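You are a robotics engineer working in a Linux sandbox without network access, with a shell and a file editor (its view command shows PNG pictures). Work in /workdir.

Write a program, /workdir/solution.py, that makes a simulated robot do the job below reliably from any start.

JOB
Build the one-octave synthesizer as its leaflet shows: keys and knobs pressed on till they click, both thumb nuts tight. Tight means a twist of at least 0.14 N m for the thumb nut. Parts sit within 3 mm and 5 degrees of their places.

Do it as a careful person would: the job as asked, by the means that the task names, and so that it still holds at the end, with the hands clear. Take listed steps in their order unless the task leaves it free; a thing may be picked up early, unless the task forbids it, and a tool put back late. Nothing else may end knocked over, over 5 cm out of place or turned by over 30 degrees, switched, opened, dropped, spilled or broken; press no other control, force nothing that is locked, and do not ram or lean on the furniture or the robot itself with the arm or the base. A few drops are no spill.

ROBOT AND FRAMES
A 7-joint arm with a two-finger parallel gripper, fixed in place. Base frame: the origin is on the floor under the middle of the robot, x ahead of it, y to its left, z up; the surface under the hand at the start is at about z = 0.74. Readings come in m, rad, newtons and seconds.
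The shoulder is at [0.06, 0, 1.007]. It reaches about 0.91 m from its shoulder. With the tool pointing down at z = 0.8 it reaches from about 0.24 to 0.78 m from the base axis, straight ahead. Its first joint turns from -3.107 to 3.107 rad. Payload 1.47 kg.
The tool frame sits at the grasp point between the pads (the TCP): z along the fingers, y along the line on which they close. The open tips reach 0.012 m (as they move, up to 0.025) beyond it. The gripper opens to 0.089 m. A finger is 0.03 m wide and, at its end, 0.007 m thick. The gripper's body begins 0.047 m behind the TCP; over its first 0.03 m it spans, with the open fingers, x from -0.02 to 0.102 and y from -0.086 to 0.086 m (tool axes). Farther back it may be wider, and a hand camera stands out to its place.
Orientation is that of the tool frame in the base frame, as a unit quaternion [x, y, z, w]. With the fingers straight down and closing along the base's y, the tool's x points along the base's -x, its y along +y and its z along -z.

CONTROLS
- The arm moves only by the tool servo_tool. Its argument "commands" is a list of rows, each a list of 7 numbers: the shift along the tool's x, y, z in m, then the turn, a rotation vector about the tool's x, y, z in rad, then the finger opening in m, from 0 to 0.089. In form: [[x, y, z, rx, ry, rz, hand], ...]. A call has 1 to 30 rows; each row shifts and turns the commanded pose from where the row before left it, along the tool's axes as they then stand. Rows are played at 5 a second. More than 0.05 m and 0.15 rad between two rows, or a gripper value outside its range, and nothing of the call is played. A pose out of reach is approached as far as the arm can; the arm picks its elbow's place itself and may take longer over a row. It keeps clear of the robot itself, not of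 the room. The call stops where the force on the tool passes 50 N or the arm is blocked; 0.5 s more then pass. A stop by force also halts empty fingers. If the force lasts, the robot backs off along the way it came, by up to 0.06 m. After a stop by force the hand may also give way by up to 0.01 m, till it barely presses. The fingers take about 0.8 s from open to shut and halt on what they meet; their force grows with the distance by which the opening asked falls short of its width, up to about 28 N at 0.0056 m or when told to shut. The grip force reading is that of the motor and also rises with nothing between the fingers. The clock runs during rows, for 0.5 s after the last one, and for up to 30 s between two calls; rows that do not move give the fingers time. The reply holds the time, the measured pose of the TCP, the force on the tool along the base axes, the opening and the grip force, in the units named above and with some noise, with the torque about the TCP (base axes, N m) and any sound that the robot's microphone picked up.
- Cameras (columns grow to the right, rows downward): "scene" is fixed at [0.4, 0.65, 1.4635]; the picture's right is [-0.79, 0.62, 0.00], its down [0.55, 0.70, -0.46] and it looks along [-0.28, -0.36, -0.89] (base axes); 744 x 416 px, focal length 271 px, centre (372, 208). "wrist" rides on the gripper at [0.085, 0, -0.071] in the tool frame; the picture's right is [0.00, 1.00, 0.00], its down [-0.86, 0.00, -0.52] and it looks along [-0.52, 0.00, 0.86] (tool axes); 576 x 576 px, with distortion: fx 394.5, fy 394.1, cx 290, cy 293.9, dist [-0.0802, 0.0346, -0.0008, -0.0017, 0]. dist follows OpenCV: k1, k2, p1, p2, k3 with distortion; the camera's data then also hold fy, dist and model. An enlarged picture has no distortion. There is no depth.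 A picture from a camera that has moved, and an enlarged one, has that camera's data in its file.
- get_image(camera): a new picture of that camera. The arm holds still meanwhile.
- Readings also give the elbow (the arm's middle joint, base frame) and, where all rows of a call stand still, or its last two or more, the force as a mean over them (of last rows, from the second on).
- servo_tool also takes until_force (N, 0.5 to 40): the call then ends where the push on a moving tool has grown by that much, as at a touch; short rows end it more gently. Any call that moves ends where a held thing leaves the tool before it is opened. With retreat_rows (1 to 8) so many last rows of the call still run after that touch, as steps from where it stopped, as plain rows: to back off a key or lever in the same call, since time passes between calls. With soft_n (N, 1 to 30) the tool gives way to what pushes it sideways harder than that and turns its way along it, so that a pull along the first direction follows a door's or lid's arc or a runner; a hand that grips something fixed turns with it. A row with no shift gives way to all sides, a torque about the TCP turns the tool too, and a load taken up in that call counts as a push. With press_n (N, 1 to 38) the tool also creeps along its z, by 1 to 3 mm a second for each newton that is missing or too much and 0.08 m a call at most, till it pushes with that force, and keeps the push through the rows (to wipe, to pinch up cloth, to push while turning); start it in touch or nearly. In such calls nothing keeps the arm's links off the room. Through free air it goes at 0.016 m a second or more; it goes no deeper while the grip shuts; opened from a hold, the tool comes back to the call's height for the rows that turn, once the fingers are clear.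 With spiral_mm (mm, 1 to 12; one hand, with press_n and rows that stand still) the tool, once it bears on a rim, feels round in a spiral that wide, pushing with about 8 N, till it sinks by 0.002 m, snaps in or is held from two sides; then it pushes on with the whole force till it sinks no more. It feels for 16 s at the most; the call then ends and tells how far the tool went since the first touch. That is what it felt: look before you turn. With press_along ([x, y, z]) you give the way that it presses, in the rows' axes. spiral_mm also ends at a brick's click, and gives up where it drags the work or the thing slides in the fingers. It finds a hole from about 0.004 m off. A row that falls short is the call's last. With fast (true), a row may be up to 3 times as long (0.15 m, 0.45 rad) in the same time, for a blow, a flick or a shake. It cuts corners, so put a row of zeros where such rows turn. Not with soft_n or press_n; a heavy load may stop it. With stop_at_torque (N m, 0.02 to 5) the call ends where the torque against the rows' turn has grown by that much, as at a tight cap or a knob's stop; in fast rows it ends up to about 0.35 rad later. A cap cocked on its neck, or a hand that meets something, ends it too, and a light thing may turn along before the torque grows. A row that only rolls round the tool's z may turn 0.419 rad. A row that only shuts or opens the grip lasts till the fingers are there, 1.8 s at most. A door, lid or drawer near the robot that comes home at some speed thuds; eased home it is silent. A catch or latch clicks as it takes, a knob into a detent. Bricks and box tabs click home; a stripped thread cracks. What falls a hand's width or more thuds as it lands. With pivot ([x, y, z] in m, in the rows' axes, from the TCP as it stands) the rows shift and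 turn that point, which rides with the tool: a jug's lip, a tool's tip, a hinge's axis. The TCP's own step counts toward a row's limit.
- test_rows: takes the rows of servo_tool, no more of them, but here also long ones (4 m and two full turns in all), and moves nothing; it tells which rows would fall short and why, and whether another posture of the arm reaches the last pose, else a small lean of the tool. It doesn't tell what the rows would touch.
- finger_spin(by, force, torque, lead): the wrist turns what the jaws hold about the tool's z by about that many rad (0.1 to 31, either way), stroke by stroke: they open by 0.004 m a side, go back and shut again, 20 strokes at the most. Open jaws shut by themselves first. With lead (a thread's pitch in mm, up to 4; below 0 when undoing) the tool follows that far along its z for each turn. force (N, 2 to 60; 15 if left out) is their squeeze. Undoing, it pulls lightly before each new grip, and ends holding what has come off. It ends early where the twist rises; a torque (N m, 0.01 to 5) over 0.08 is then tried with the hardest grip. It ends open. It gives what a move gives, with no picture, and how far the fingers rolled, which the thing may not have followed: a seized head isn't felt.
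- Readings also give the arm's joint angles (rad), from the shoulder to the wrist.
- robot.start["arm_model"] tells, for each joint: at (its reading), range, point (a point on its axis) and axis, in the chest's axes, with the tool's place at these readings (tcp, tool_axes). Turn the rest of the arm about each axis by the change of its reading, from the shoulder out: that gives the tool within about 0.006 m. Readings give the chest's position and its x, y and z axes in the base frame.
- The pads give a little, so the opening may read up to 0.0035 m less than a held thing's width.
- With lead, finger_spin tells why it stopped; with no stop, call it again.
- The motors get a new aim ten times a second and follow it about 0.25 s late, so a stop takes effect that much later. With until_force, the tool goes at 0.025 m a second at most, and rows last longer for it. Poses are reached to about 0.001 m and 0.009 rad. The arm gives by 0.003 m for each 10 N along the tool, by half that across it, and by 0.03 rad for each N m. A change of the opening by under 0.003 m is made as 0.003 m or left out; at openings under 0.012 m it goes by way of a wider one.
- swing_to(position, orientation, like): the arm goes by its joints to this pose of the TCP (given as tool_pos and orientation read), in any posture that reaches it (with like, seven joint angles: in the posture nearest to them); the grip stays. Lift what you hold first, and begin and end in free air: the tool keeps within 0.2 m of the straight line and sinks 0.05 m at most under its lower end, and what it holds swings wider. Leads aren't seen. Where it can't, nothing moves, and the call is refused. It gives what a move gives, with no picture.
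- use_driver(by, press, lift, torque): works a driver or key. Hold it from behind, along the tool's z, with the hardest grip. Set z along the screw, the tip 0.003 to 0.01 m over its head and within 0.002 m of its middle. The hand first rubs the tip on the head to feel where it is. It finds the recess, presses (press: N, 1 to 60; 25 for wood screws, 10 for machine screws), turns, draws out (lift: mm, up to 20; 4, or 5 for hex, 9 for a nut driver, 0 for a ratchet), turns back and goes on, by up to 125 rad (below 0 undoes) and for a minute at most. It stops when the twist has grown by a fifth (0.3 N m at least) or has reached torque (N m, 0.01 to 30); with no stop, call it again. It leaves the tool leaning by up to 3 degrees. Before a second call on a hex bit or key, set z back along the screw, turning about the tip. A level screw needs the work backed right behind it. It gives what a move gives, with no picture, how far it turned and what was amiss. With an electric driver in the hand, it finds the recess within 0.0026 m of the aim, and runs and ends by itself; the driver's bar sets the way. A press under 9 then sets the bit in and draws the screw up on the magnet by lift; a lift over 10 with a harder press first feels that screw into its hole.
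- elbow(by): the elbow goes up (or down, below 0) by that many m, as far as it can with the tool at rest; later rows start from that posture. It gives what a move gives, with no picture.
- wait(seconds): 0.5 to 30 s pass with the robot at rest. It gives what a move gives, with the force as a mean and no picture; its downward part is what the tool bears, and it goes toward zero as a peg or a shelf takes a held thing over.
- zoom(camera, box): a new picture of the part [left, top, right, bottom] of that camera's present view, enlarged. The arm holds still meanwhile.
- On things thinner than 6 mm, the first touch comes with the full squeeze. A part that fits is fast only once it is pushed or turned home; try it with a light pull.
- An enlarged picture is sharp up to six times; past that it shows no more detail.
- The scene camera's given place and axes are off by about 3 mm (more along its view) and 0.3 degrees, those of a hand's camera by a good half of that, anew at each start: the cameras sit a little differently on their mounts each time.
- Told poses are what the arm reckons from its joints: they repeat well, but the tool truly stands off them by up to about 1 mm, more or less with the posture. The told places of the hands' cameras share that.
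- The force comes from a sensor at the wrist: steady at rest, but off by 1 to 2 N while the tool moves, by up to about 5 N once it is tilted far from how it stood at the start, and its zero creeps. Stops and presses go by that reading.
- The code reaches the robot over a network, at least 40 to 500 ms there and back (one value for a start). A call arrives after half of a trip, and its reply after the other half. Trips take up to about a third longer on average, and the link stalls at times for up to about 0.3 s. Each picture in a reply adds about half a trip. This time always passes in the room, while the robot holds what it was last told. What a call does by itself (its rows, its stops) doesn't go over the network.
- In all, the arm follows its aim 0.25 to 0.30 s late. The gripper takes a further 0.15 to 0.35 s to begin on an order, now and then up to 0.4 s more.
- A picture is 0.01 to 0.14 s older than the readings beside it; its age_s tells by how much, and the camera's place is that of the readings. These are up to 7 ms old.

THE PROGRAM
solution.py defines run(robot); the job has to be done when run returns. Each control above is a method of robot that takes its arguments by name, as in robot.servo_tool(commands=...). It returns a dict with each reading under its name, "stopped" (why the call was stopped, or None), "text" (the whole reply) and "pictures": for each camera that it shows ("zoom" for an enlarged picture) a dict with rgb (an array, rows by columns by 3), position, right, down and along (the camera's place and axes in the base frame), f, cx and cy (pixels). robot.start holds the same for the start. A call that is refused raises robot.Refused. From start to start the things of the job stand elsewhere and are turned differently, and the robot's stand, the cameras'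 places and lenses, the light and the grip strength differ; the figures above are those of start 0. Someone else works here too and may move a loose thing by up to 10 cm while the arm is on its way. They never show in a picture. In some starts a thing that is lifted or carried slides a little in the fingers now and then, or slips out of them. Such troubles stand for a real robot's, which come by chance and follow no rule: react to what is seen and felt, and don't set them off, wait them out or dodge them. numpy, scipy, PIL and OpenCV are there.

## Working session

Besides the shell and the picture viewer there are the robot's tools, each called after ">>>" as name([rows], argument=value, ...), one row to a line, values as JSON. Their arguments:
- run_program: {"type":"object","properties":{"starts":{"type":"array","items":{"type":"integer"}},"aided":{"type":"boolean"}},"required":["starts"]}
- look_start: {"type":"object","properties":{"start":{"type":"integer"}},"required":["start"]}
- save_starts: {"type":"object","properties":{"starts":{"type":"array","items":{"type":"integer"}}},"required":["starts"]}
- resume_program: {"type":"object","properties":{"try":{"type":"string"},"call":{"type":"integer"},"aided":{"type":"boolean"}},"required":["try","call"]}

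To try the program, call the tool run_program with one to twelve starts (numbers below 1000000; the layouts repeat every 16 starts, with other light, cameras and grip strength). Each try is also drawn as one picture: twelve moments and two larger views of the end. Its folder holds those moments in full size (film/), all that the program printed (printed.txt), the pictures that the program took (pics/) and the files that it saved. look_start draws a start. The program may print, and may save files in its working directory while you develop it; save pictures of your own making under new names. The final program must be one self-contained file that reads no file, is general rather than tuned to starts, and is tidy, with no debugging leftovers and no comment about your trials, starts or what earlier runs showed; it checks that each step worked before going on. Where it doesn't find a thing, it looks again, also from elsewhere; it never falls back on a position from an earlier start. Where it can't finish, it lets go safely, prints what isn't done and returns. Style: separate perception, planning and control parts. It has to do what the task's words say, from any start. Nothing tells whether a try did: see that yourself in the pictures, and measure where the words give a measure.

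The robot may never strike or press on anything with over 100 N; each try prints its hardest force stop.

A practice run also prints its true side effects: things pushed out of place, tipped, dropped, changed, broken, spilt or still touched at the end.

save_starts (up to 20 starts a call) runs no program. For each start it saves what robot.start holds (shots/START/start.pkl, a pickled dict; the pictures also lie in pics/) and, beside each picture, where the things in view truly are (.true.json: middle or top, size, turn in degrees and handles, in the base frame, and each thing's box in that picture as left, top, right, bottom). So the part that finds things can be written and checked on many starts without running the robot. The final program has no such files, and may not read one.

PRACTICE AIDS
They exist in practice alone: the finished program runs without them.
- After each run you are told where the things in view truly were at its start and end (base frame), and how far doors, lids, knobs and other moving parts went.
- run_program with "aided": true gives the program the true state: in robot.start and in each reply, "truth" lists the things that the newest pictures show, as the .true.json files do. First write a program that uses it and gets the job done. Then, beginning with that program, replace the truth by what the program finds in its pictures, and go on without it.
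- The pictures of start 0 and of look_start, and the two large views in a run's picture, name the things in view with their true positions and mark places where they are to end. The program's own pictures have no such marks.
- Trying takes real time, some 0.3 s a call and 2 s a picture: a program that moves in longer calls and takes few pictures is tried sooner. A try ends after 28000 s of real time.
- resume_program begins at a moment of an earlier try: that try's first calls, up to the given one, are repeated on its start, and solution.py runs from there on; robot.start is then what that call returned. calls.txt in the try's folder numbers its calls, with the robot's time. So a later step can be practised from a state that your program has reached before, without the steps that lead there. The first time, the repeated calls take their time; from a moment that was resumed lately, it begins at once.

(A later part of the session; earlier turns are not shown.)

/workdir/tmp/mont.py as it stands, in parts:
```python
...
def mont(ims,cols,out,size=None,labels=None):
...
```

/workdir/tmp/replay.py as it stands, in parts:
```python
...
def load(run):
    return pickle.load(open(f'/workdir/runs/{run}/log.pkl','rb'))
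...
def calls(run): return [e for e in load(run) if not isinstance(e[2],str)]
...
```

View /workdir/tmp/m.png

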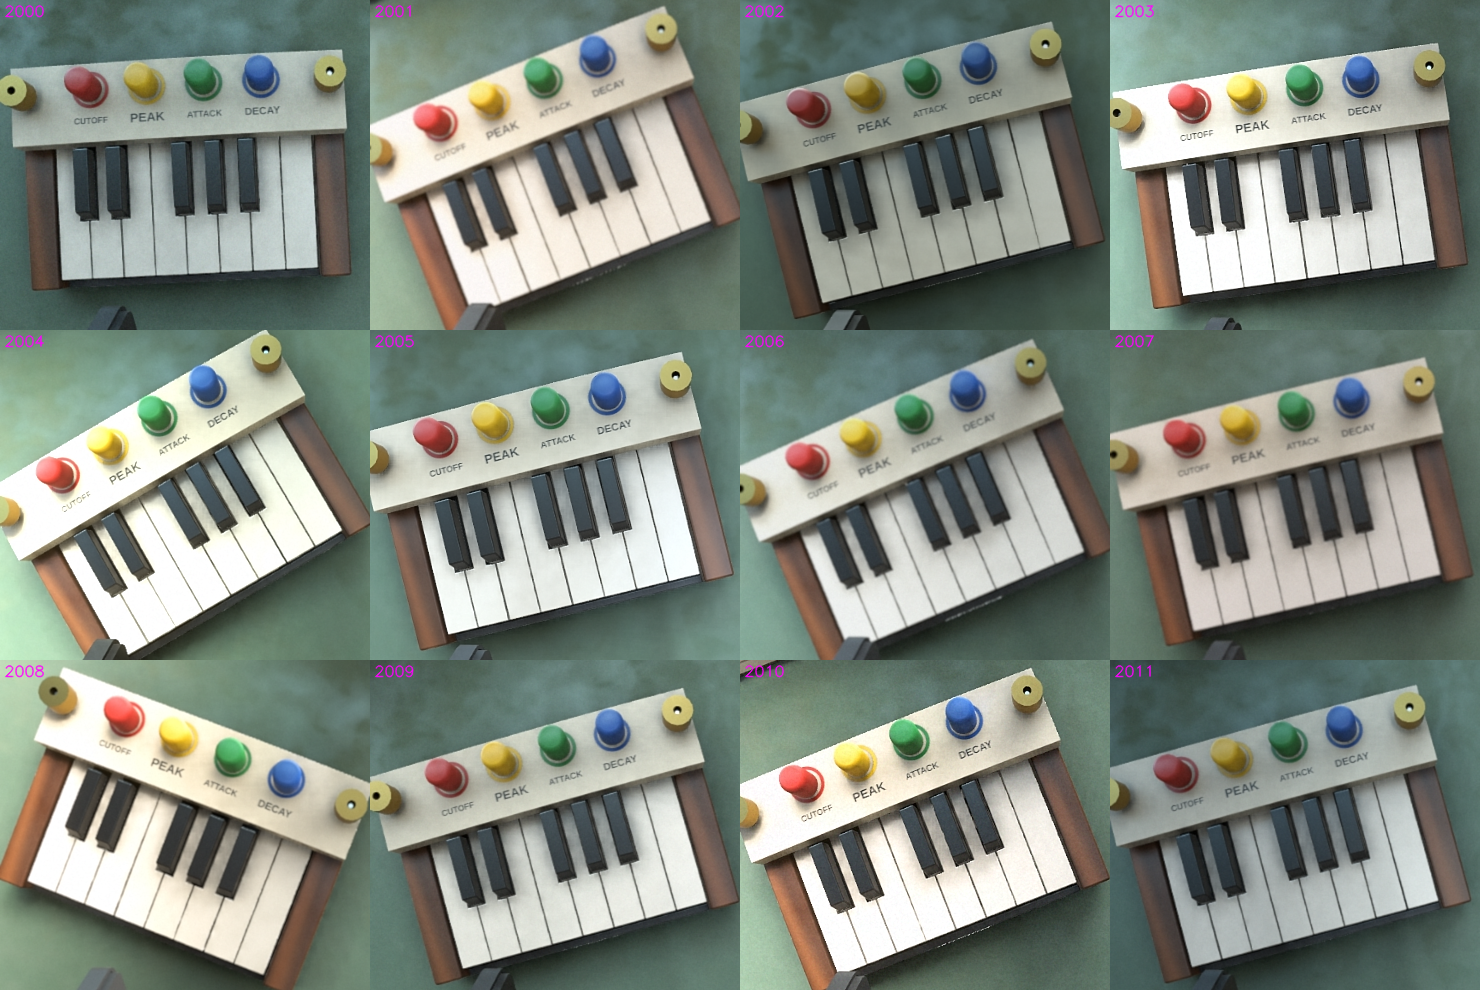

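```bash
cd /workdir && sed -n 1200,1650p solution.py
```

```text
STAND = Thing("stand", Shape([cylinder(0, 0, 120, 600, 1100)], spacing=25), np.eye(4))
FINGER_HALF_WIDTH = 0.015
LOOKING_GAP = 0.04  # the opening at which the fingers leave a part in plain view


class Kinematics:
    """The arm's joints, with the elbow kept straight above the line from the shoulder to the wrist."""

    FREE = [0, 1, 3, 4, 5, 6]

    def __init__(self, start):
        model = start["arm_model"]
        chest = shift(*start["chest position"])
        chest[:3, :3] = np.array(start["chest axes"]).T
        self.zero, self.range = np.array(model["at"]), np.array(model["range"])
        self.pivots, self.axes = transform(chest, model["point"]), unit(np.array(model["axis"]) @ chest[:3, :3].T)
        self.tool = shift(*model["tcp"])
        self.tool[:3, :3] = np.array(model["tool_axes"]).T
        self.tool = chest @ self.tool
        self.shoulder = self.pivots[0]

    def forward(self, joints):
        """The tool's pose, and a point on each joint's axis with that axis."""
        motion, pivots, axes = np.eye(4), [], []
        for pivot, axis, angle in zip(self.pivots, self.axes, joints - self.zero):
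            pivots.append(transform(motion, pivot))
            axes.append(motion[:3, :3] @ axis)
            step = turn(*axis * angle)
            step[:3, 3] = pivot - step[:3, :3] @ pivot
            motion = motion @ step
        return motion @ self.tool, np.array(pivots), np.array(axes)

    def bearing(self, point):
        return heading(point[:2] - self.shoulder[:2])

    def polar(self, radius, bearing, height=0.0):
        return np.r_[self.shoulder[:2] + radius * np.array([np.cos(bearing), np.sin(bearing)]), TABLE_Z + height]

    def radius(self, point):
        return np.linalg.norm(point[:2] - self.shoulder[:2])

    def follow(self, joints, pose):
        """The joint angles for a pose of the tool that are reached from the given ones; None if there are none."""
        joints = joints.copy()
        for _ in range(25):
            tool, pivots, axes = self.forward(joints)
            error = difference(tool, pose).reshape(2, 3) @ tool[:3, :3].T * [[1], [0.3]]
            if np.linalg.norm(error) < 2e-4:
                return joints
            rates = np.c_[np.cross(axes, tool[:3, 3] - pivots), 0.3 * axes][self.FREE]
            step = rates @ np.linalg.solve(rates.T @ rates + 1e-4 * np.eye(6), error.ravel())
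            joints[self.FREE] += step / max(1, 2 * np.abs(step).max())
        return None

    def solve(self, pose):
        """Joint angles for a pose of the tool, well inside their ranges; None if there are none."""
        wrist = transform(pose, (0, 0, -0.247))
        if np.linalg.norm(wrist - self.shoulder) > 0.725:
            return None
        bearing = self.bearing(wrist)
        roll = wrap(bearing - heading(pose[:3, 1]) - np.pi / 2)
        for twist in (0.0, 1.3, -1.3):
            if (joints := self.follow(np.array([bearing, 0.3, 0, 1.5, twist, 1.2, roll]), pose)) is not None:
                joints = wrap(joints - self.range.mean(1)) + self.range.mean(1)
                inside = (joints > self.range[:, 0] + 0.12) & (joints < self.range[:, 1] - 0.12)
                if inside.all() and joints[3] > 0.55 and abs(joints[4]) < 2 and abs(joints[5]) > 0.2:
                    return joints
        return None


def clearance(movers, obstacles, far=0.03):
    """The least room, up to `far`, between any of the movers and any of the obstacles."""
    room = far
    for mover in movers:
        points = mover.points
        for obstacle in obstacles:
            if obstacle.distance(points, 2 * far) < 2 * far:
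                room = min(room, obstacle.distance(points, far), mover.distance(obstacle.points, far))
    return room


def lowest(things):
    """The height of the things' lowest point above the table."""
    return min(thing.corners[:, 2].min() for thing in things) - TABLE_Z


def carried(tool, opening, held):
    """The hand at a pose, with what it holds; the pose of `held` is in the tool's frame."""
    return [hand(tool, opening)] + ([held.at(tool @ held.pose)] if held else [])


@dataclass
class Grasp:
    tool: np.ndarray  # the tool's pose in the part's frame
    width: float  # of what lies between the pads
    middle: np.ndarray  # of what lies between the pads, in the part's frame
    cost: float
    up: np.ndarray = None  # the part's axis that is to point up when it is set down; None to fit it at once
    skew: tuple = (0, 0, 0)  # the turn that the closing fingers give the part, about its own axes
    opening: float = 0.0
    slide: np.ndarray = None  # for a part that is only touched on top: how far it is drawn along

    @property
    def least_width(self):
        """The smallest opening that the fingers may read with the part between them."""
        return max(0.006, self.width - 0.004 - 0.06 * np.linalg.norm(self.skew))

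    def pose(self, thing):
        return thing.pose @ self.tool

    def turned(self, thing, share=1.0):
        return thing.at(thing.pose @ shift(*self.middle) @ turn(*np.multiply(share, self.skew)) @ shift(*-self.middle))


def pinch(thing, tips, **details):
    """The grasp whose finger tips are at this pose, centred on what lies between the pads."""
    x, y, z = transform(inverse(tips), thing.points).T
    between = (np.abs(x) < FINGER_HALF_WIDTH) & (z < 0)
    if not between.any() or (width := np.ptp(y[between])) > 0.078:
        return []
    if thing.kind in ROUND:  # the pads touch it only along its middle, and it pops out if that is near their rim
        x, _, z = transform(inverse(tips) @ thing.pose, np.outer((4, 9, 14.8), UP) * MM).T
        if np.maximum(np.abs(x) - FINGER_HALF_WIDTH, z).min() > -0.003:
            return []
    tool = tips @ shift(0, y[between].min() + width / 2, -tip_length(width))
    return [Grasp(inverse(thing.pose) @ tool, width, thing.shape.points[between].mean(0), **details)]


def lifted(tool, height):
    """The pose from which the fingers come down to a grasp, in the plane of their pads."""
    return shift(*height * unit(UP - tool[:3, 1] * tool[2, 1])) @ tool


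def short_of(tool):
    """The pose from which a part is looked at before it is taken."""
    return lifted(tool, 0.022) @ shift(z=-0.028)


def unrolled(tool):
    """The pose turned about the finger tips so that the pads are upright."""
    tips = tool @ shift(z=tip_length(0.0))
    line = unit(tips[:3, 1] * (1, 1, 0)) @ tips[:3, :3]
    return tips @ turn(*np.cross((0, 1, 0), line)) @ shift(z=-tip_length(0.0))


def level_directions(thing):
    """The headings along which the hand can lie with its pads flat on the thing."""
    if turns_unseen(thing):
        return np.arange(12) * 30 * DEG
    flattest = thing.pose[:3, np.argmin(np.abs(thing.pose[2, :3]) - [0, 0.1, 0])]
    return heading(flattest) + np.arange(4) * 90 * DEG


def fitting_grasps(thing):
    """The grasps with which an upright part can go straight on to the case."""
    fitting = FITTINGS[thing.kind]
    place = thing.pose @ shift(*np.array(fitting.pinch) * MM)
    return [grasp for yaw in fitting.yaws for grasp in pinch(thing, place @ hand_down(yaw * DEG), cost=0)]


def next_rests(thing):
    """The axes of a part that may point up after its next quarter turn on the way to upright."""
    x, y, z = np.eye(3)
    if thing.kind in WHITE_ORDER:  # too long to be held by its ends, it goes by way of standing on its head
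        return [z if abs(thing.pose[2, 1]) > 0.9 else y]
    if thing.pose[2, 2] > -0.9:
        return [z]
    return [x, -x, y, -y] if thing.kind in ROUND else [x, -x]


def righting_grasps(thing):
    """The grasps with which a quarter turn about the pads' line brings a part nearer to upright."""
    # A round part is taken more squarely, and tips the last bit by itself.
    ways = ((1, -12), (1, -17)) if thing.kind in ROUND else ((1, -25), (1, -30), (-1, 60), (-1, 55))
    grasps = []
    for up, (side, pitch) in product(next_rests(thing), ways):
        level = unit(thing.pose[:3, :3] @ up * (1, 1, 0))
        hold = hand_down(heading(side * level), pitch * DEG)
        # A long part is held some way from the end on which it stands, or is going to stand.
        height, depth = (max(0.0, 0.5 * np.ptp(thing.corners @ axis) - 0.035) for axis in (UP, level))
        height += 0.002 + FINGER_HALF_WIDTH * abs(hold[2, 0])
        depth += (thing.corners @ level).min() - 0.001 + FINGER_HALF_WIDTH * abs(hold[:3, 0] @ level)
        tips = thing.centre + level * (depth - thing.centre @ level)
        grasps += pinch(thing, shift(*tips[:2], TABLE_Z + height) @ hold, cost=1 + (side < 0) * 0.3, up=up)
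    return grasps


def panel_grasps(thing):
    """The grasps with the pads flat on a panel that leans, lies on the case or stands on a long edge.

    Held by its faces, it is set down on a slant, so that it tips on to its underside.
    """
    grasps = []
    by_edges = product([0], (-0.004, -0.001, 0.002), [0], [0])
    by_faces = product((90, -90), (0.012, 0.017), (0, 15, -15, 30, -30), (0, 25, -25))
    for roll, height, lean, pitch in (*by_edges, *by_faces):
        side = turn(x=roll * DEG)
        frame = thing.pose @ shift(*thing.shape.centre) @ side @ shift(z=height)
        if 0.45 < frame[2, 2] <= (frame @ turn(x=lean * DEG))[2, 2]:
            for offset, yaw in product(np.arange(-6, 7) * 0.01, (0, np.pi)):
                tips = frame @ shift(offset) @ turn(x=lean * DEG) @ hand_down(yaw, pitch * DEG)
                cost = 10 * abs(offset) + 60 * height - abs(roll) / 200 + abs(lean) / 25 + abs(pitch) / 50
                grasps += pinch(thing, tips, cost=cost, up=unit(UP + 0.84 * side[:3, 2]), skew=(lean * DEG, 0, 0))
    return grasps


def moving_grasps(thing):
    """The grasps with which a part can be carried to another spot on the table, lying about as it does."""
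    level, grasps = thing.levelled(), []
    for yaw in level_directions(level):
        along = turn(z=yaw)[:3, 0]
        half = np.ptp(level.corners @ along) / 2
        spare = np.clip(half - FINGER_HALF_WIDTH, 0, 0.06)
        utmost = 0.008 if thing.kind in ROUND else min(half + FINGER_HALF_WIDTH - 0.009, 0.06)
        offsets = np.linspace(-utmost, utmost, 13 if spare else 5)
        ways = [(offset, 0, depth) for offset in offsets for depth in (0.002, 0.005, 0.008, 0.0115, 0.015, 0.02)]
        if spare > 0.01 and thing.grounded and thing.kind != "panel":
            ways += product((0, spare, -spare), (15, -15, 30, -30, 42, -42), [0.002])
        for (offset, skew, depth), pitch in product(ways, (0, 15, -15, 30, 40, 50, 58)):
            hold = hand_down(yaw + skew * DEG, pitch * DEG)
            tips = thing.centre + offset * along + FINGER_HALF_WIDTH * hold[2, 0] * unit(hold[:3, 0] * (1, 1, 0))
            near = thing.points[np.abs((thing.points - thing.centre) @ along - offset) < FINGER_HALF_WIDTH, 2]
            if near.min() + depth < near.max() - 0.005 and (depth < 0.006 or abs(pitch) < 20):
                tips[2] = near.min() + depth + FINGER_HALF_WIDTH * abs(hold[2, 0])
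                cost = (2 + abs(pitch) / 50 + abs(skew) / 10 + 100 * (depth - 0.002)
                        + 5 * abs(offset) + 100 * max(0, abs(offset) - spare))
                up = level.pose[2, :3]
                if not thing.grounded:  # the closing pads square it up by themselves
                    line = hold[:3, 1] @ thing.pose[:3, :3]
                    up = unit(up - line * (up @ line))
                grasps += pinch(thing, shift(*tips) @ hold, cost=cost, up=up, skew=skew * DEG * up)
    return grasps


def touches(thing):
    """The ways to set the shut fingers on top of a part, near its middle."""
    grasps = []
    ways = product(level_directions(thing), (0, 0.01, -0.01), (0, 0.005, -0.005), (0, 15, -15))
    for yaw, along, across, lean in ways:
        tips = shift(*thing.centre) @ turn(z=yaw) @ shift(along, across) @ turn(x=lean * DEG) @ hand_down(0)
        x, y, z = transform(inverse(tips), thing.points).T
        under = (np.abs(x) < FINGER_HALF_WIDTH) & (np.abs(y) < 0.007)
        if under.any():
            tool = inverse(thing.pose) @ tips @ shift(z=z[under].min() - tip_length(0.0))
            grasps.append(Grasp(tool, 0.0, thing.shape.centre, 50 * abs(along) + 100 * abs(across) + abs(lean) / 15))
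    return grasps


class Planner:
    """Chooses grasps, spots on the table and ways through the air."""

    def __init__(self, kinematics, camera):
        self.kinematics, self.camera = kinematics, camera
        self.failed = []  # poses of the tool that the arm turned out not to reach
        self.crowded = []  # places where nothing more should be laid down

    def posture(self, tool, obstacles):
        """Joint angles for a pose, if there are any that keep the forearm off the obstacles."""
        if any(np.less(gap(tool, pose), (0.06, 0.2)).all() for pose in self.failed):
            return None
        joints = self.kinematics.solve(tool)
        return joints if joints is not None and self._arm_is_free(joints, obstacles) else None

    def _accessible(self, tool, obstacles):
        """Tells whether the arm gets to a pose near the table, and to those on its way there."""
        return all(self.posture(shift(z=z) @ pose, obstacles) is not None
                   for pose, z in ((tool, 0), (tool, 0.06), (short_of(tool), 0), (short_of(tool), 0.03)))

    def _arm_is_free(self, joints, obstacles):
        pivots = self.kinematics.forward(joints)[1]
        forearm = np.linspace(pivots[3], pivots[5], 6)
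        return forearm[:, 2].min() > TABLE_Z + 0.09 and all(thing.distance(forearm) > 0.07 for thing in obstacles)

    def _awkwardness(self, tool):
        """How far the wrist has to turn for a pose, 0 to 1."""
        return abs(wrap(self.kinematics.bearing(tool[:3, 3]) - heading(tool[:3, 1]) - np.pi / 2)) / np.pi

    @staticmethod
    def has_room(thing, grasp, obstacles, room):
        """Tells whether the open hand keeps off the obstacles on its way to a grasp."""
        tool = grasp.pose(thing)
        hands = (hand(tool, grasp.opening), hand(lifted(tool, 0.024), grasp.opening),
                 hand(short_of(tool), max(grasp.opening, LOOKING_GAP)))
        return all(clearance([one], obstacles + [STAND], 0.01) > room for one in hands)

    def _first_feasible(self, thing, grasps, obstacles, room):
        for grasp in sorted(grasps, key=lambda g: g.cost + self._awkwardness(thing.pose @ g.tool)):
            for slack in (0.016, 0.009, 0.005) if room < 0.002 else (0.016, 0.009):
                grasp = replace(grasp, opening=min(grasp.width + slack, 0.089))
                tool = grasp.pose(thing)
                movers = [hand(tool, grasp.opening)]
                if lowest(movers) > 0.0005 and self.has_room(thing, grasp, obstacles, room):
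                    if clearance(movers, [thing], 0.01) > 0.001 and self._accessible(tool, obstacles):
                        return grasp
                    break
        return None

    def useful_grasp(self, thing, obstacles, room=0.003):
        """A grasp for fitting an upright part, or for righting one that isn't."""
        if thing.upright:
            grasps = fitting_grasps(thing)
        else:
            grasps = (thing.kind == "panel" and panel_grasps(thing)) or righting_grasps(thing)
        return self._first_feasible(thing, grasps, obstacles, room)

    def moving_grasp(self, thing, obstacles):
        choices = [panel_grasps(thing)] * (thing.kind == "panel") + [moving_grasps(thing)]
        found = (self._first_feasible(thing, grasps, obstacles, room) for grasps in choices for room in (0.003, 0.001))
        return next(filter(None, found), None)

    def sliding_touch(self, thing, world):
        """For a part that is hemmed in: a touch on its top, and the way in which it is drawn into the open."""
        obstacles, points = world.obstacles(without=thing), thing.points
        relief, underside = Relief(obstacles), points[:, 2].min()
        around = 0.015 * np.array([turn(z=yaw)[:3, :1].T for yaw in np.arange(8) * 45 * DEG])

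        def cost(way):
            path, surroundings, ground = ((relief.height(points + offset) - underside) / 0.005
                                          for offset in (np.linspace([way / 4], [way], 4), way + around, way))
            return (6 * np.clip(path, 0.5, 1).mean() + np.clip(surroundings, 0, 1).mean()
                    + 0.2 * np.clip(-ground, 0, 4).mean() + 3 * np.linalg.norm(way))

        ways = [length * turn(z=yaw)[:3, 0] for length in (0.03, 0.05) for yaw in np.arange(24) * 15 * DEG]
        ways = [way for way in ways if world.table.margin(thing.centre + way) > 0.04]
        grasps = sorted(touches(thing), key=lambda grasp: grasp.cost + self._awkwardness(grasp.pose(thing)))
        for way, grasp in product(sorted(ways, key=cost)[:8], grasps):
            tool = grasp.pose(thing)
            if (clearance([hand(shift(*share * way) @ tool, 0.0) for share in (0, 0.5, 1)], obstacles) > 0.001
                    and self.has_room(thing, grasp, obstacles, 0.001) and self._accessible(tool, obstacles)):
                return replace(grasp, slide=way)
        return None

    def next_pick(self, world, kind):
        """The part to take next, and how, in order to get one of this kind fitted."""
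        for thing in world.loose:
            if not thing.grounded:
                grasp = self.moving_grasp(thing, world.obstacles(without=thing))
                if world.doubts(thing) in ((2, 4) if grasp else range(4)):
                    grasp = self.sliding_touch(thing, world) or grasp
                if grasp:
                    return thing, grasp
        parts = [thing for thing in world.loose if thing.kind == kind and thing.grounded]
        parts.sort(key=lambda thing: (not thing.upright, np.linalg.norm(thing.centre - world.case.centre)))
        fresh = [thing for thing in parts if world.doubts(thing) < 2]
        choices = (self.useful_grasp, fresh), (self.moving_grasp, fresh + parts), (self.useful_grasp, parts)
        for choose, things in choices:
            for thing in things:
                if grasp := choose(thing, world.obstacles(without=thing)):
                    return thing, grasp
        for thing in parts:
            if grasp := self.moving_grasp(thing, world.fixtures):
                fingers = hand(grasp.pose(thing), grasp.opening)
                for other in world.loose:
                    if other is not thing and clearance([fingers], [other]) < 0.004:
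                        if aside := self.moving_grasp(other, world.obstacles(without=other)):
                            self.crowded += [thing.centre, other.centre]
                            return other, aside
        for thing in parts:  # up against the leaflet, the margin that its shape has is done without
            others = [other.at(other.pose @ shift(y=0.01)) if other is world.leaflet else other
                      for other in world.obstacles(without=thing)]
            if grasp := self.sliding_touch(thing, world) or self.moving_grasp(thing, others):
                return thing, grasp
        return None, None

    def set_down(self, world, held, up, tool_now):
        """A pose of the tool that lays the held part, with its axis `up` upward, where it is easy to take again."""
        obstacles, reach = world.obstacles(), self.kinematics
        rest = held.at(upending(up))
        size = np.linalg.norm(held.shape.high - held.shape.low) / 2
        spots = [reach.polar(radius, bearing, 0.01) for radius in np.arange(0.32, 0.65, 0.03)
                 for bearing in np.arange(-2.2, 2.2, 0.03 / radius)]
        spots = [spot for spot in spots if world.table.margin(spot) > size + 0.03]

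        def cost(spot):
            room = min(thing.distance([spot]) for thing in obstacles)
            detour = np.linalg.norm(spot - tool_now[:3, 3]) + 0.5 * np.linalg.norm(spot - world.case.centre)
            crowding = sum(np.linalg.norm(place - spot) < size + 0.05 for place in self.crowded)
            return detour + 8 * max(0.0, min(size, 0.06) + 0.025 - room) + 0.3 * crowding

        opening, second_best = min(np.ptp(held.corners[:, 1]) + 0.012, 0.089), (None, None)
        for spot in sorted(spots, key=cost)[:120:2]:
            tools = [self._gentlest(lying(rest, *spot[:2], yaw).pose @ inverse(held.pose), held, opening)
                     for yaw in np.arange(0, 360, 20) * DEG]
            for tool in sorted(tools, key=lambda tool: self._awkwardness(tool) + 0.2 * gap(tool, tool_now)[1]):
                goal = tipped_flat(held.at(tool @ held.pose))
                if (clearance([goal], obstacles) > 0.012 and clearance([hand(tool, opening)], obstacles) > 0.006
                        and self._accessible(tool, obstacles)):
                    if self.useful_grasp(goal, obstacles, 0.006):
                        return goal, tool
                    second_best = second_best if second_best[0] else (goal, tool)
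        return second_best

    @staticmethod
    def _gentlest(tool, held, opening):
        """Eases a steep pitch by as much as the part rights by itself, and lets it just clear the table."""
        pitch = np.arctan2(tool[2, 0], -tool[2, 2])
        limit = (22 if held.kind in ROUND else 8) * DEG * (np.ptp(held.at(tool @ held.pose).corners[:, 2]) < 0.06)
        ease = np.clip(np.clip(pitch, -27 * DEG, 57 * DEG) - pitch, -limit, limit)
        tool = tool @ shift(*held.centre) @ turn(y=ease) @ shift(*-held.centre)
        return shift(z=0.0007 - lowest(carried(tool, opening, held) + [hand(tool, opening - 0.012)])) @ tool

    def viewpoint(self, point, distance, yaw, pitch, obstacles):
        """A pose from which the camera has the point a little above the picture's middle; None if it is blocked."""
        tool = hand_down(yaw, pitch)
        camera = tool @ self.camera
        tool = shift(*point - transform(camera, (0, -0.2 * distance, distance))) @ tool
        free = clearance([hand(tool, 0.089)], obstacles + [STAND], 0.04) > 0.03
        return tool if free and self.posture(tool, obstacles) is not None else None

    def overhead(self, point, distance, obstacles, veer=0.0):
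        """A viewpoint as nearly straight above a point as the arm and the obstacles allow."""
        level = np.arcsin(-self.camera[0, 2])
        for lean, farther, aside in product((0, 0.15, 0.3, -0.2, 0.45), (1, 1.25), (veer, 0, 0.6, -0.6)):
            yaw = self.kinematics.bearing(point) + aside
            if (tool := self.viewpoint(point, distance * farther, yaw, level + lean, obstacles)) is not None:
                return tool
        return None

    def route(self, joints, start, goal, opening, held, obstacles):
        """Poses with joint angles between which the arm can swing: above the start, on the way, above the goal."""
        def raised(tool, height):
            return shift(z=max(0.0, height - lowest(carried(tool, opening, held)))) @ tool

        def drawn_in(tool):
            inward = max(0.0, self.kinematics.radius(tool[:3, 3]) - 0.5)
            return shift(*-inward * turn(z=self.kinematics.bearing(tool[:3, 3]))[:3, 0]) @ tool

        for height, detour in product((0.045, 0.07, 0.1, 0.15, 0.22, 0.34), (False, True)):
            first, last = raised(start, height), raised(goal, height)
            poses = [drawn_in(first), drawn_in(last), last] if detour else [last]
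            postures = [self.kinematics.solve(pose) for pose in poses]
            if any(posture is None for posture in postures):
                continue
            begin = self.kinematics.follow(joints, first)
            swings = zip([begin] + postures, postures)
            if begin is not None and all(self._swing_is_free(*swing, opening, held, obstacles) for swing in swings):
                return first, list(zip(poses, postures))
        return None, None

    def _swing_is_free(self, start, end, opening, held, obstacles):
        for joints in np.linspace(start, end, 3 + int(np.abs((end - start) * (16, 16, 8, 12, 6, 6, 4)).max())):
            movers = carried(self.kinematics.forward(joints)[0], opening, held)
            if lowest(movers) < 0.03 or clearance(movers, obstacles, 0.02) < 0.015:
                return False
            if not self._arm_is_free(joints, obstacles[:2]):
                return False
        return True


# ======================================================================================================
# Control
```

```bash
cd /workdir && python3 - <<'E'
import re
rows=[l.split() for l in open('runs/030_start2006/calls.txt')]
prev=0
for r in rows:
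    try: t=float(r[1])
    except: continue
    if t-prev>12: print(r[0],r[1],r[3],'gap %.0f'%(t-prev), ' '.join(r[4:])[:80])
    prev=t
E
ls runs/030_start2006/pics | grep png | tr '\n' ' ' | cut -c1-200; ls runs/030_start2006/pics | grep -c png; cat tmp/mont.py
```

```text
79 147.7 servo_tool gap 22 
439 809.3 servo_tool gap 25 
542 1005.0 servo_tool gap 24 
827 1504.1 servo_tool gap 18 
854 1559.0 servo_tool gap 12 
867 1595.6 servo_tool gap 14 
875 1623.6 servo_tool gap 13 
892 1663.2 servo_tool gap 15 
916 1732.1 servo_tool gap 20 
917 1764.0 servo_tool gap 32 
930 1796.7 servo_tool gap 16 
1062 2096.7 finger_spin gap 62 
1063 2156.5 finger_spin gap 60 
1064 2198.4 finger_spin gap 42 
1108 2339.9 finger_spin gap 64 
1109 2401.0 finger_spin gap 61 
1110 2427.4 finger_spin gap 26 
000_scene.png 000_wrist.png 006_wrist.png 010_wrist.png 013_wrist.png 017_wrist.png 021_wrist.png 024_wrist.png 028_wrist.png 032_wrist.png 035_wrist.png 039_wrist.png 043_wrist.png 047_wrist.png 051_
234
import sys,pickle,numpy as np,cv2
def mont(ims,cols,out,size=None,labels=None):
    ims=[i.copy() for i in ims]
    if size: ims=[cv2.resize(i,(size,int(size*i.shape[0]/i.shape[1])),interpolation=cv2.INTER_AREA) for i in ims]
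    h=max(i.shape[0] for i in ims); w=max(i.shape[1] for i in ims)
    ims=[np.pad(i,((0,h-i.shape[0]),(0,w-i.shape[1]),(0,0))) for i in ims]
    if labels:
        for i,l in zip(ims,labels): cv2.putText(i,str(l),(4,16),0,0.5,(255,0,255),1,cv2.LINE_AA)
    while len(ims)%cols: ims.append(np.zeros_like(ims[0]))
    m=np.vstack([np.hstack(ims[i:i+cols]) for i in range(0,len(ims),cols)])
    cv2.imwrite(out,m[:,:,::-1])
if __name__=='__main__':
    log=pickle.load(open(sys.argv[1],'rb'))
    idx=eval(sys.argv[2]); cols=int(sys.argv[3]); size=int(sys.argv[4]) if len(sys.argv)>4 else None
    mont([log[i]['pic']['rgb'] for i in idx],cols,'/workdir/tmp/m.png',size,[f"{i} {log[i]['tag']}" for i in idx])
```

View /workdir/runs/030_start2006/film.png

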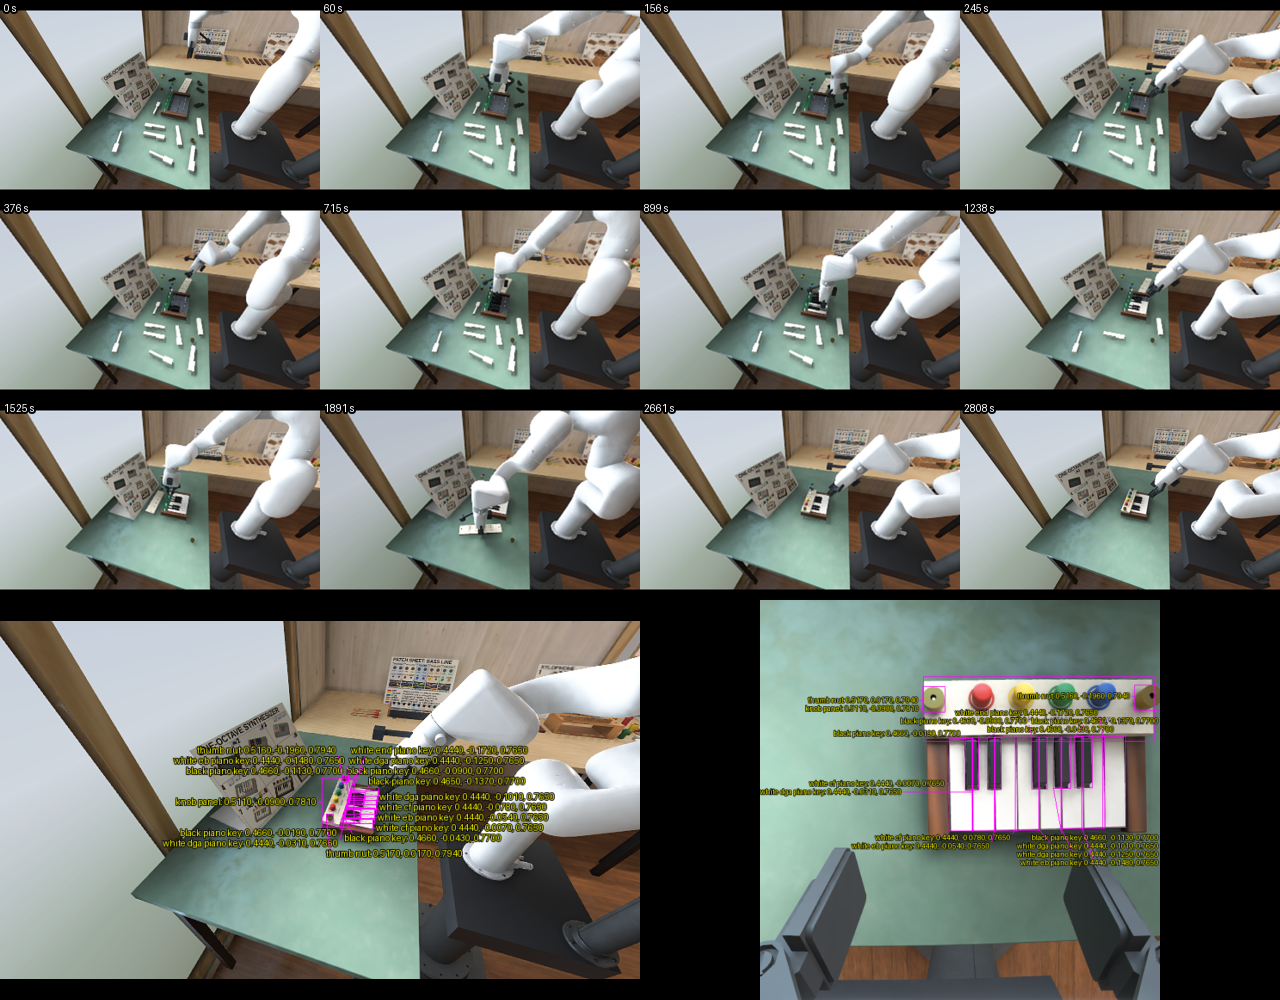

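```bash
cd /workdir && python3 - <<'E'
import sys,glob,os,cv2; sys.path.insert(0,'tmp')
from mont import mont
fs=sorted(glob.glob('runs/030_start2006/pics/*_wrist.png'),key=lambda f:int(os.path.basename(f).split('_')[0]))
fs=[f for f in fs if 815<=int(os.path.basename(f).split('_')[0])<=975]
print(len(fs))
mont([cv2.imread(f)[:,:,::-1] for f in fs],8,'tmp/m.png',230,[os.path.basename(f).split('_')[0] for f in fs])
E
sed -n 820,975p runs/030_start2006/calls.txt | awk '{printf "%s:%s:%s ", $1,$2,substr($4,1,3)}' | fold -w 200
```

```text
31
820:1478.1:get 821:1480.0:swi 822:1481.5:wai 823:1482.0:get 824:1483.9:swi 825:1485.3:wai 826:1485.8:get 827:1504.1:ser 828:1507.5:swi 829:1509.0:wai 830:1509.4:get 831:1512.9:ser 832:1515.1:ser 833:1
516.7:ser 834:1517.8:ser 835:1519.3:wai 836:1519.7:get 837:1521.4:ser 838:1522.9:ser 839:1524.8:swi 840:1526.8:wai 841:1529.0:ser 842:1533.0:swi 843:1534.4:wai 844:1534.9:get 845:1536.6:swi 846:1538.0
:wai 847:1538.5:get 848:1541.2:swi 849:1542.7:wai 850:1543.1:get 851:1545.0:swi 852:1546.4:wai 853:1546.8:get 854:1559.0:ser 855:1562.1:swi 856:1563.5:wai 857:1564.0:get 858:1566.7:ser 859:1568.9:ser 
860:1570.7:ser 861:1571.9:ser 862:1573.3:wai 863:1573.7:get 864:1575.5:ser 865:1578.8:ser 866:1582.1:swi 867:1595.6:ser 868:1598.0:ser 869:1599.6:ser 870:1601.7:ser 871:1603.1:ser 872:1606.2:ser 873:1
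609.1:ser 874:1610.5:swi 875:1623.6:ser 876:1625.1:wai 877:1625.5:get 878:1627.6:ser 879:1629.0:ser 880:1634.7:swi 881:1636.1:wai 882:1636.5:get 883:1638.4:swi 884:1639.8:wai 885:1640.2:get 886:1643.0
:swi 887:1644.5:wai 888:1644.9:get 889:1646.7:swi 890:1648.2:wai 891:1648.6:get 892:1663.2:ser 893:1666.8:swi 894:1668.2:ser 895:1669.6:wai 896:1670.0:get 897:1672.8:ser 898:1675.0:ser 899:1676.7:ser 
900:1677.9:ser 901:1679.3:wai 902:1679.8:get 903:1681.4:ser 904:1685.1:ser 905:1687.2:swi 906:1689.0:swi 907:1690.8:swi 908:1692.5:swi 909:1694.3:swi 910:1703.0:ser 911:1705.4:ser 912:1707.0:ser 913:1
709.2:ser 914:1710.8:ser 915:1712.1:ser 916:1732.1:ser 917:1764.0:ser 918:1767.3:swi 919:1768.7:wai 920:1769.2:get 921:1770.9:swi 922:1772.3:wai 923:1772.7:get 924:1775.5:swi 925:1776.9:wai 926:1777.3
:get 927:1779.2:swi 928:1780.6:wai 929:1781.0:get 930:1796.7:ser 931:1799.4:swi 932:1800.8:wai 933:1801.3:get 934:1804.0:ser 935:1806.1:ser 936:1808.1:ser 937:1809.3:ser 938:1810.7:wai 939:1811.2:get 
940:1812.8:ser 941:1814.8:ser 942:1818.2:swi 943:1822.2:ser 944:1824.6:ser 945:1826.1:ser 946:1828.3:ser 947:1829.9:ser 948:1832.3:ser 949:1835.0:swi 950:1837.4:ser 951:1838.8:wai 952:1839.3:get 953:1
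842.0:ser 954:1844.2:ser 955:1845.9:ser 956:1847.1:ser 957:1848.5:wai 958:1849.0:get 959:1850.6:ser 960:1852.8:ser 961:1855.0:swi 962:1856.7:swi 963:1858.5:swi 964:1860.2:swi 965:1861.9:swi 966:1867.8
:ser 967:1870.2:ser 968:1872.0:ser 969:1874.2:ser 970:1875.5:ser 971:1877.0:ser 972:1880.2:swi 973:1883.0:ser 974:1884.4:wai 975:1884.9:get 
```

View /workdir/tmp/m.png

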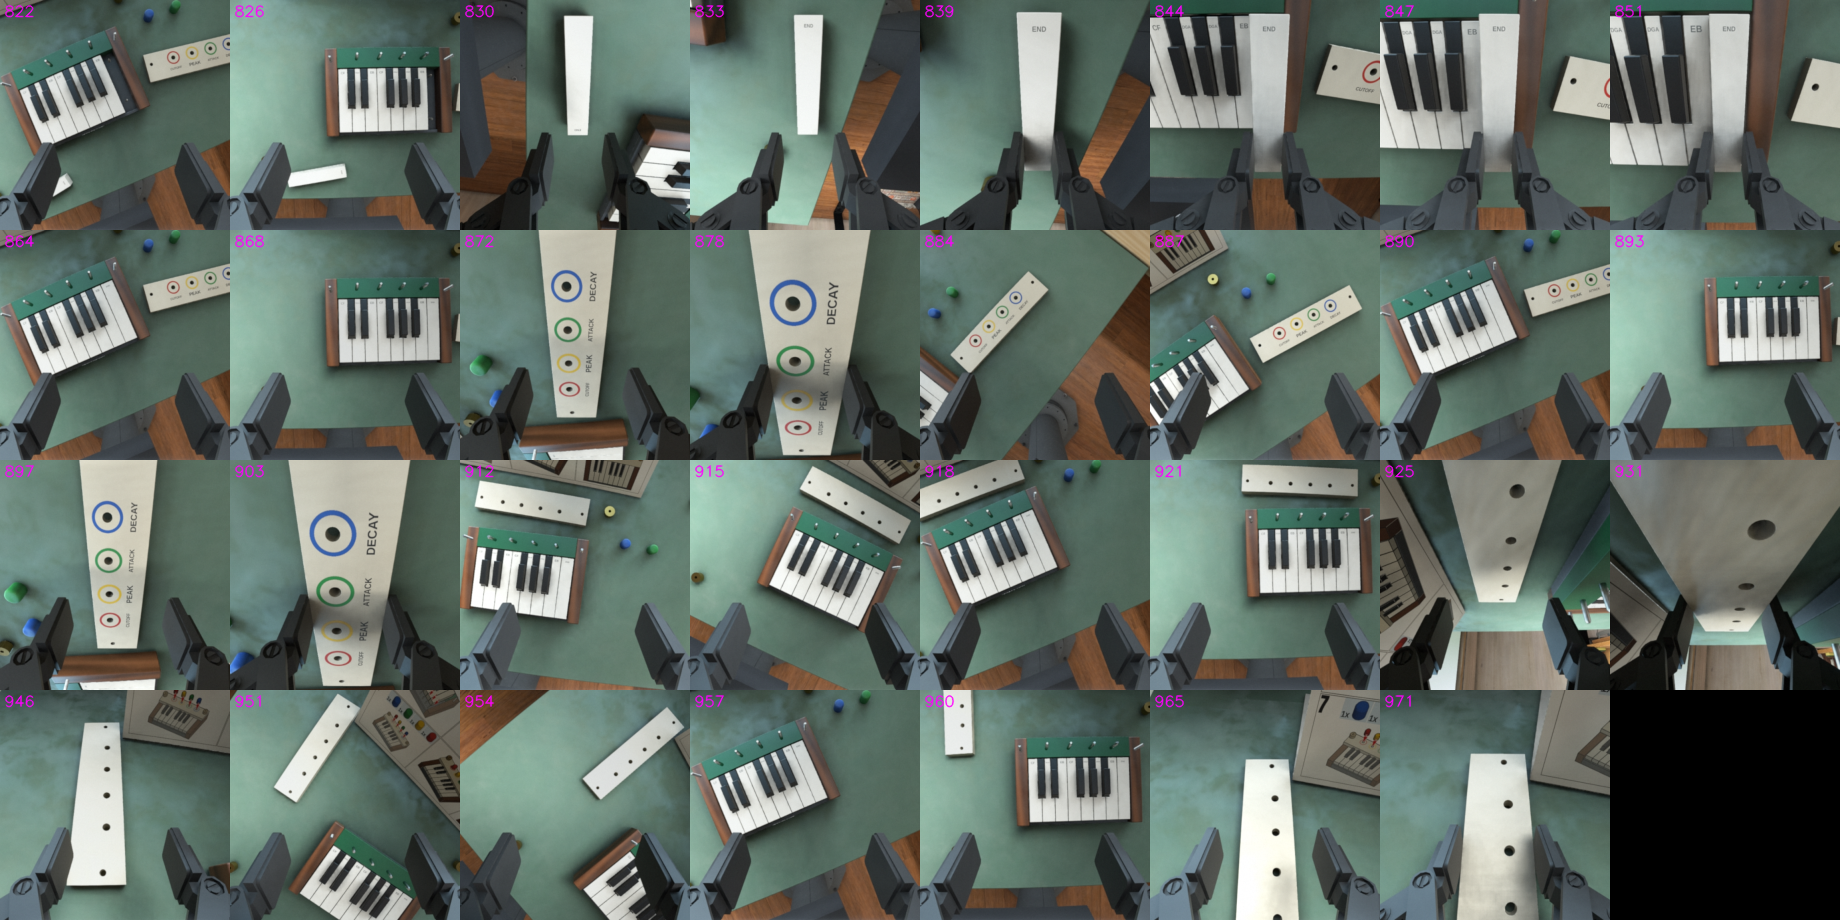

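```bash
cd /workdir && python3 - <<'E'
import sys,glob,os,cv2,json; sys.path.insert(0,'tmp')
from mont import mont
fs=sorted(glob.glob('runs/030_start2006/pics/*_wrist.png'),key=lambda f:int(os.path.basename(f).split('_')[0]))
fs=[f for f in fs if 965<=int(os.path.basename(f).split('_')[0])<=1085]
print(len(fs))
mont([cv2.imread(f)[:,:,::-1] for f in fs],6,'tmp/m.png',280,[os.path.basename(f).split('_')[0] for f in fs])
for f in fs[:12]:
    j=json.load(open(f[:-4]+'.json')); print(os.path.basename(f),[round(x,3) for x in j['position']],[round(x,2) for x in j['along']],[round(x,2) for x in j['right']])
E
```

```text
18
965_wrist.png [0.621, 0.143, 0.917] [0.4, 0.01, -0.92] [0.02, -1.0, -0.0]
971_wrist.png [0.644, 0.145, 0.878] [0.41, 0.01, -0.91] [0.02, -1.0, -0.0]
991_wrist.png [0.578, 0.025, 1.071] [-0.0, 0.0, -1.0] [0.57, -0.82, -0.0]
994_wrist.png [0.479, 0.135, 1.07] [0.0, -0.0, -1.0] [0.77, -0.64, 0.0]
997_wrist.png [0.386, -0.142, 1.06] [0.0, -0.0, -1.0] [-0.4, -0.92, -0.0]
1000_wrist.png [0.416, -0.01, 1.06] [-0.0, 0.0, -1.0] [-0.03, -1.0, -0.0]
1005_wrist.png [0.562, 0.136, 0.835] [-0.67, 0.56, -0.49] [-0.64, -0.77, -0.0]
1011_wrist.png [0.55, 0.146, 0.789] [-0.67, 0.56, -0.49] [-0.64, -0.77, -0.0]
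1024_wrist.png [0.598, 0.12, 0.918] [-0.82, 0.3, -0.48] [-0.34, -0.94, -0.0]
1030_wrist.png [0.585, 0.124, 0.871] [-0.82, 0.3, -0.48] [-0.34, -0.94, -0.0]
1048_wrist.png [0.59, 0.163, 0.89] [-0.48, -0.18, -0.86] [0.34, -0.94, -0.0]
1055_wrist.png [0.59, 0.162, 0.84] [-0.49, -0.17, -0.86] [0.34, -0.94, -0.0]
```

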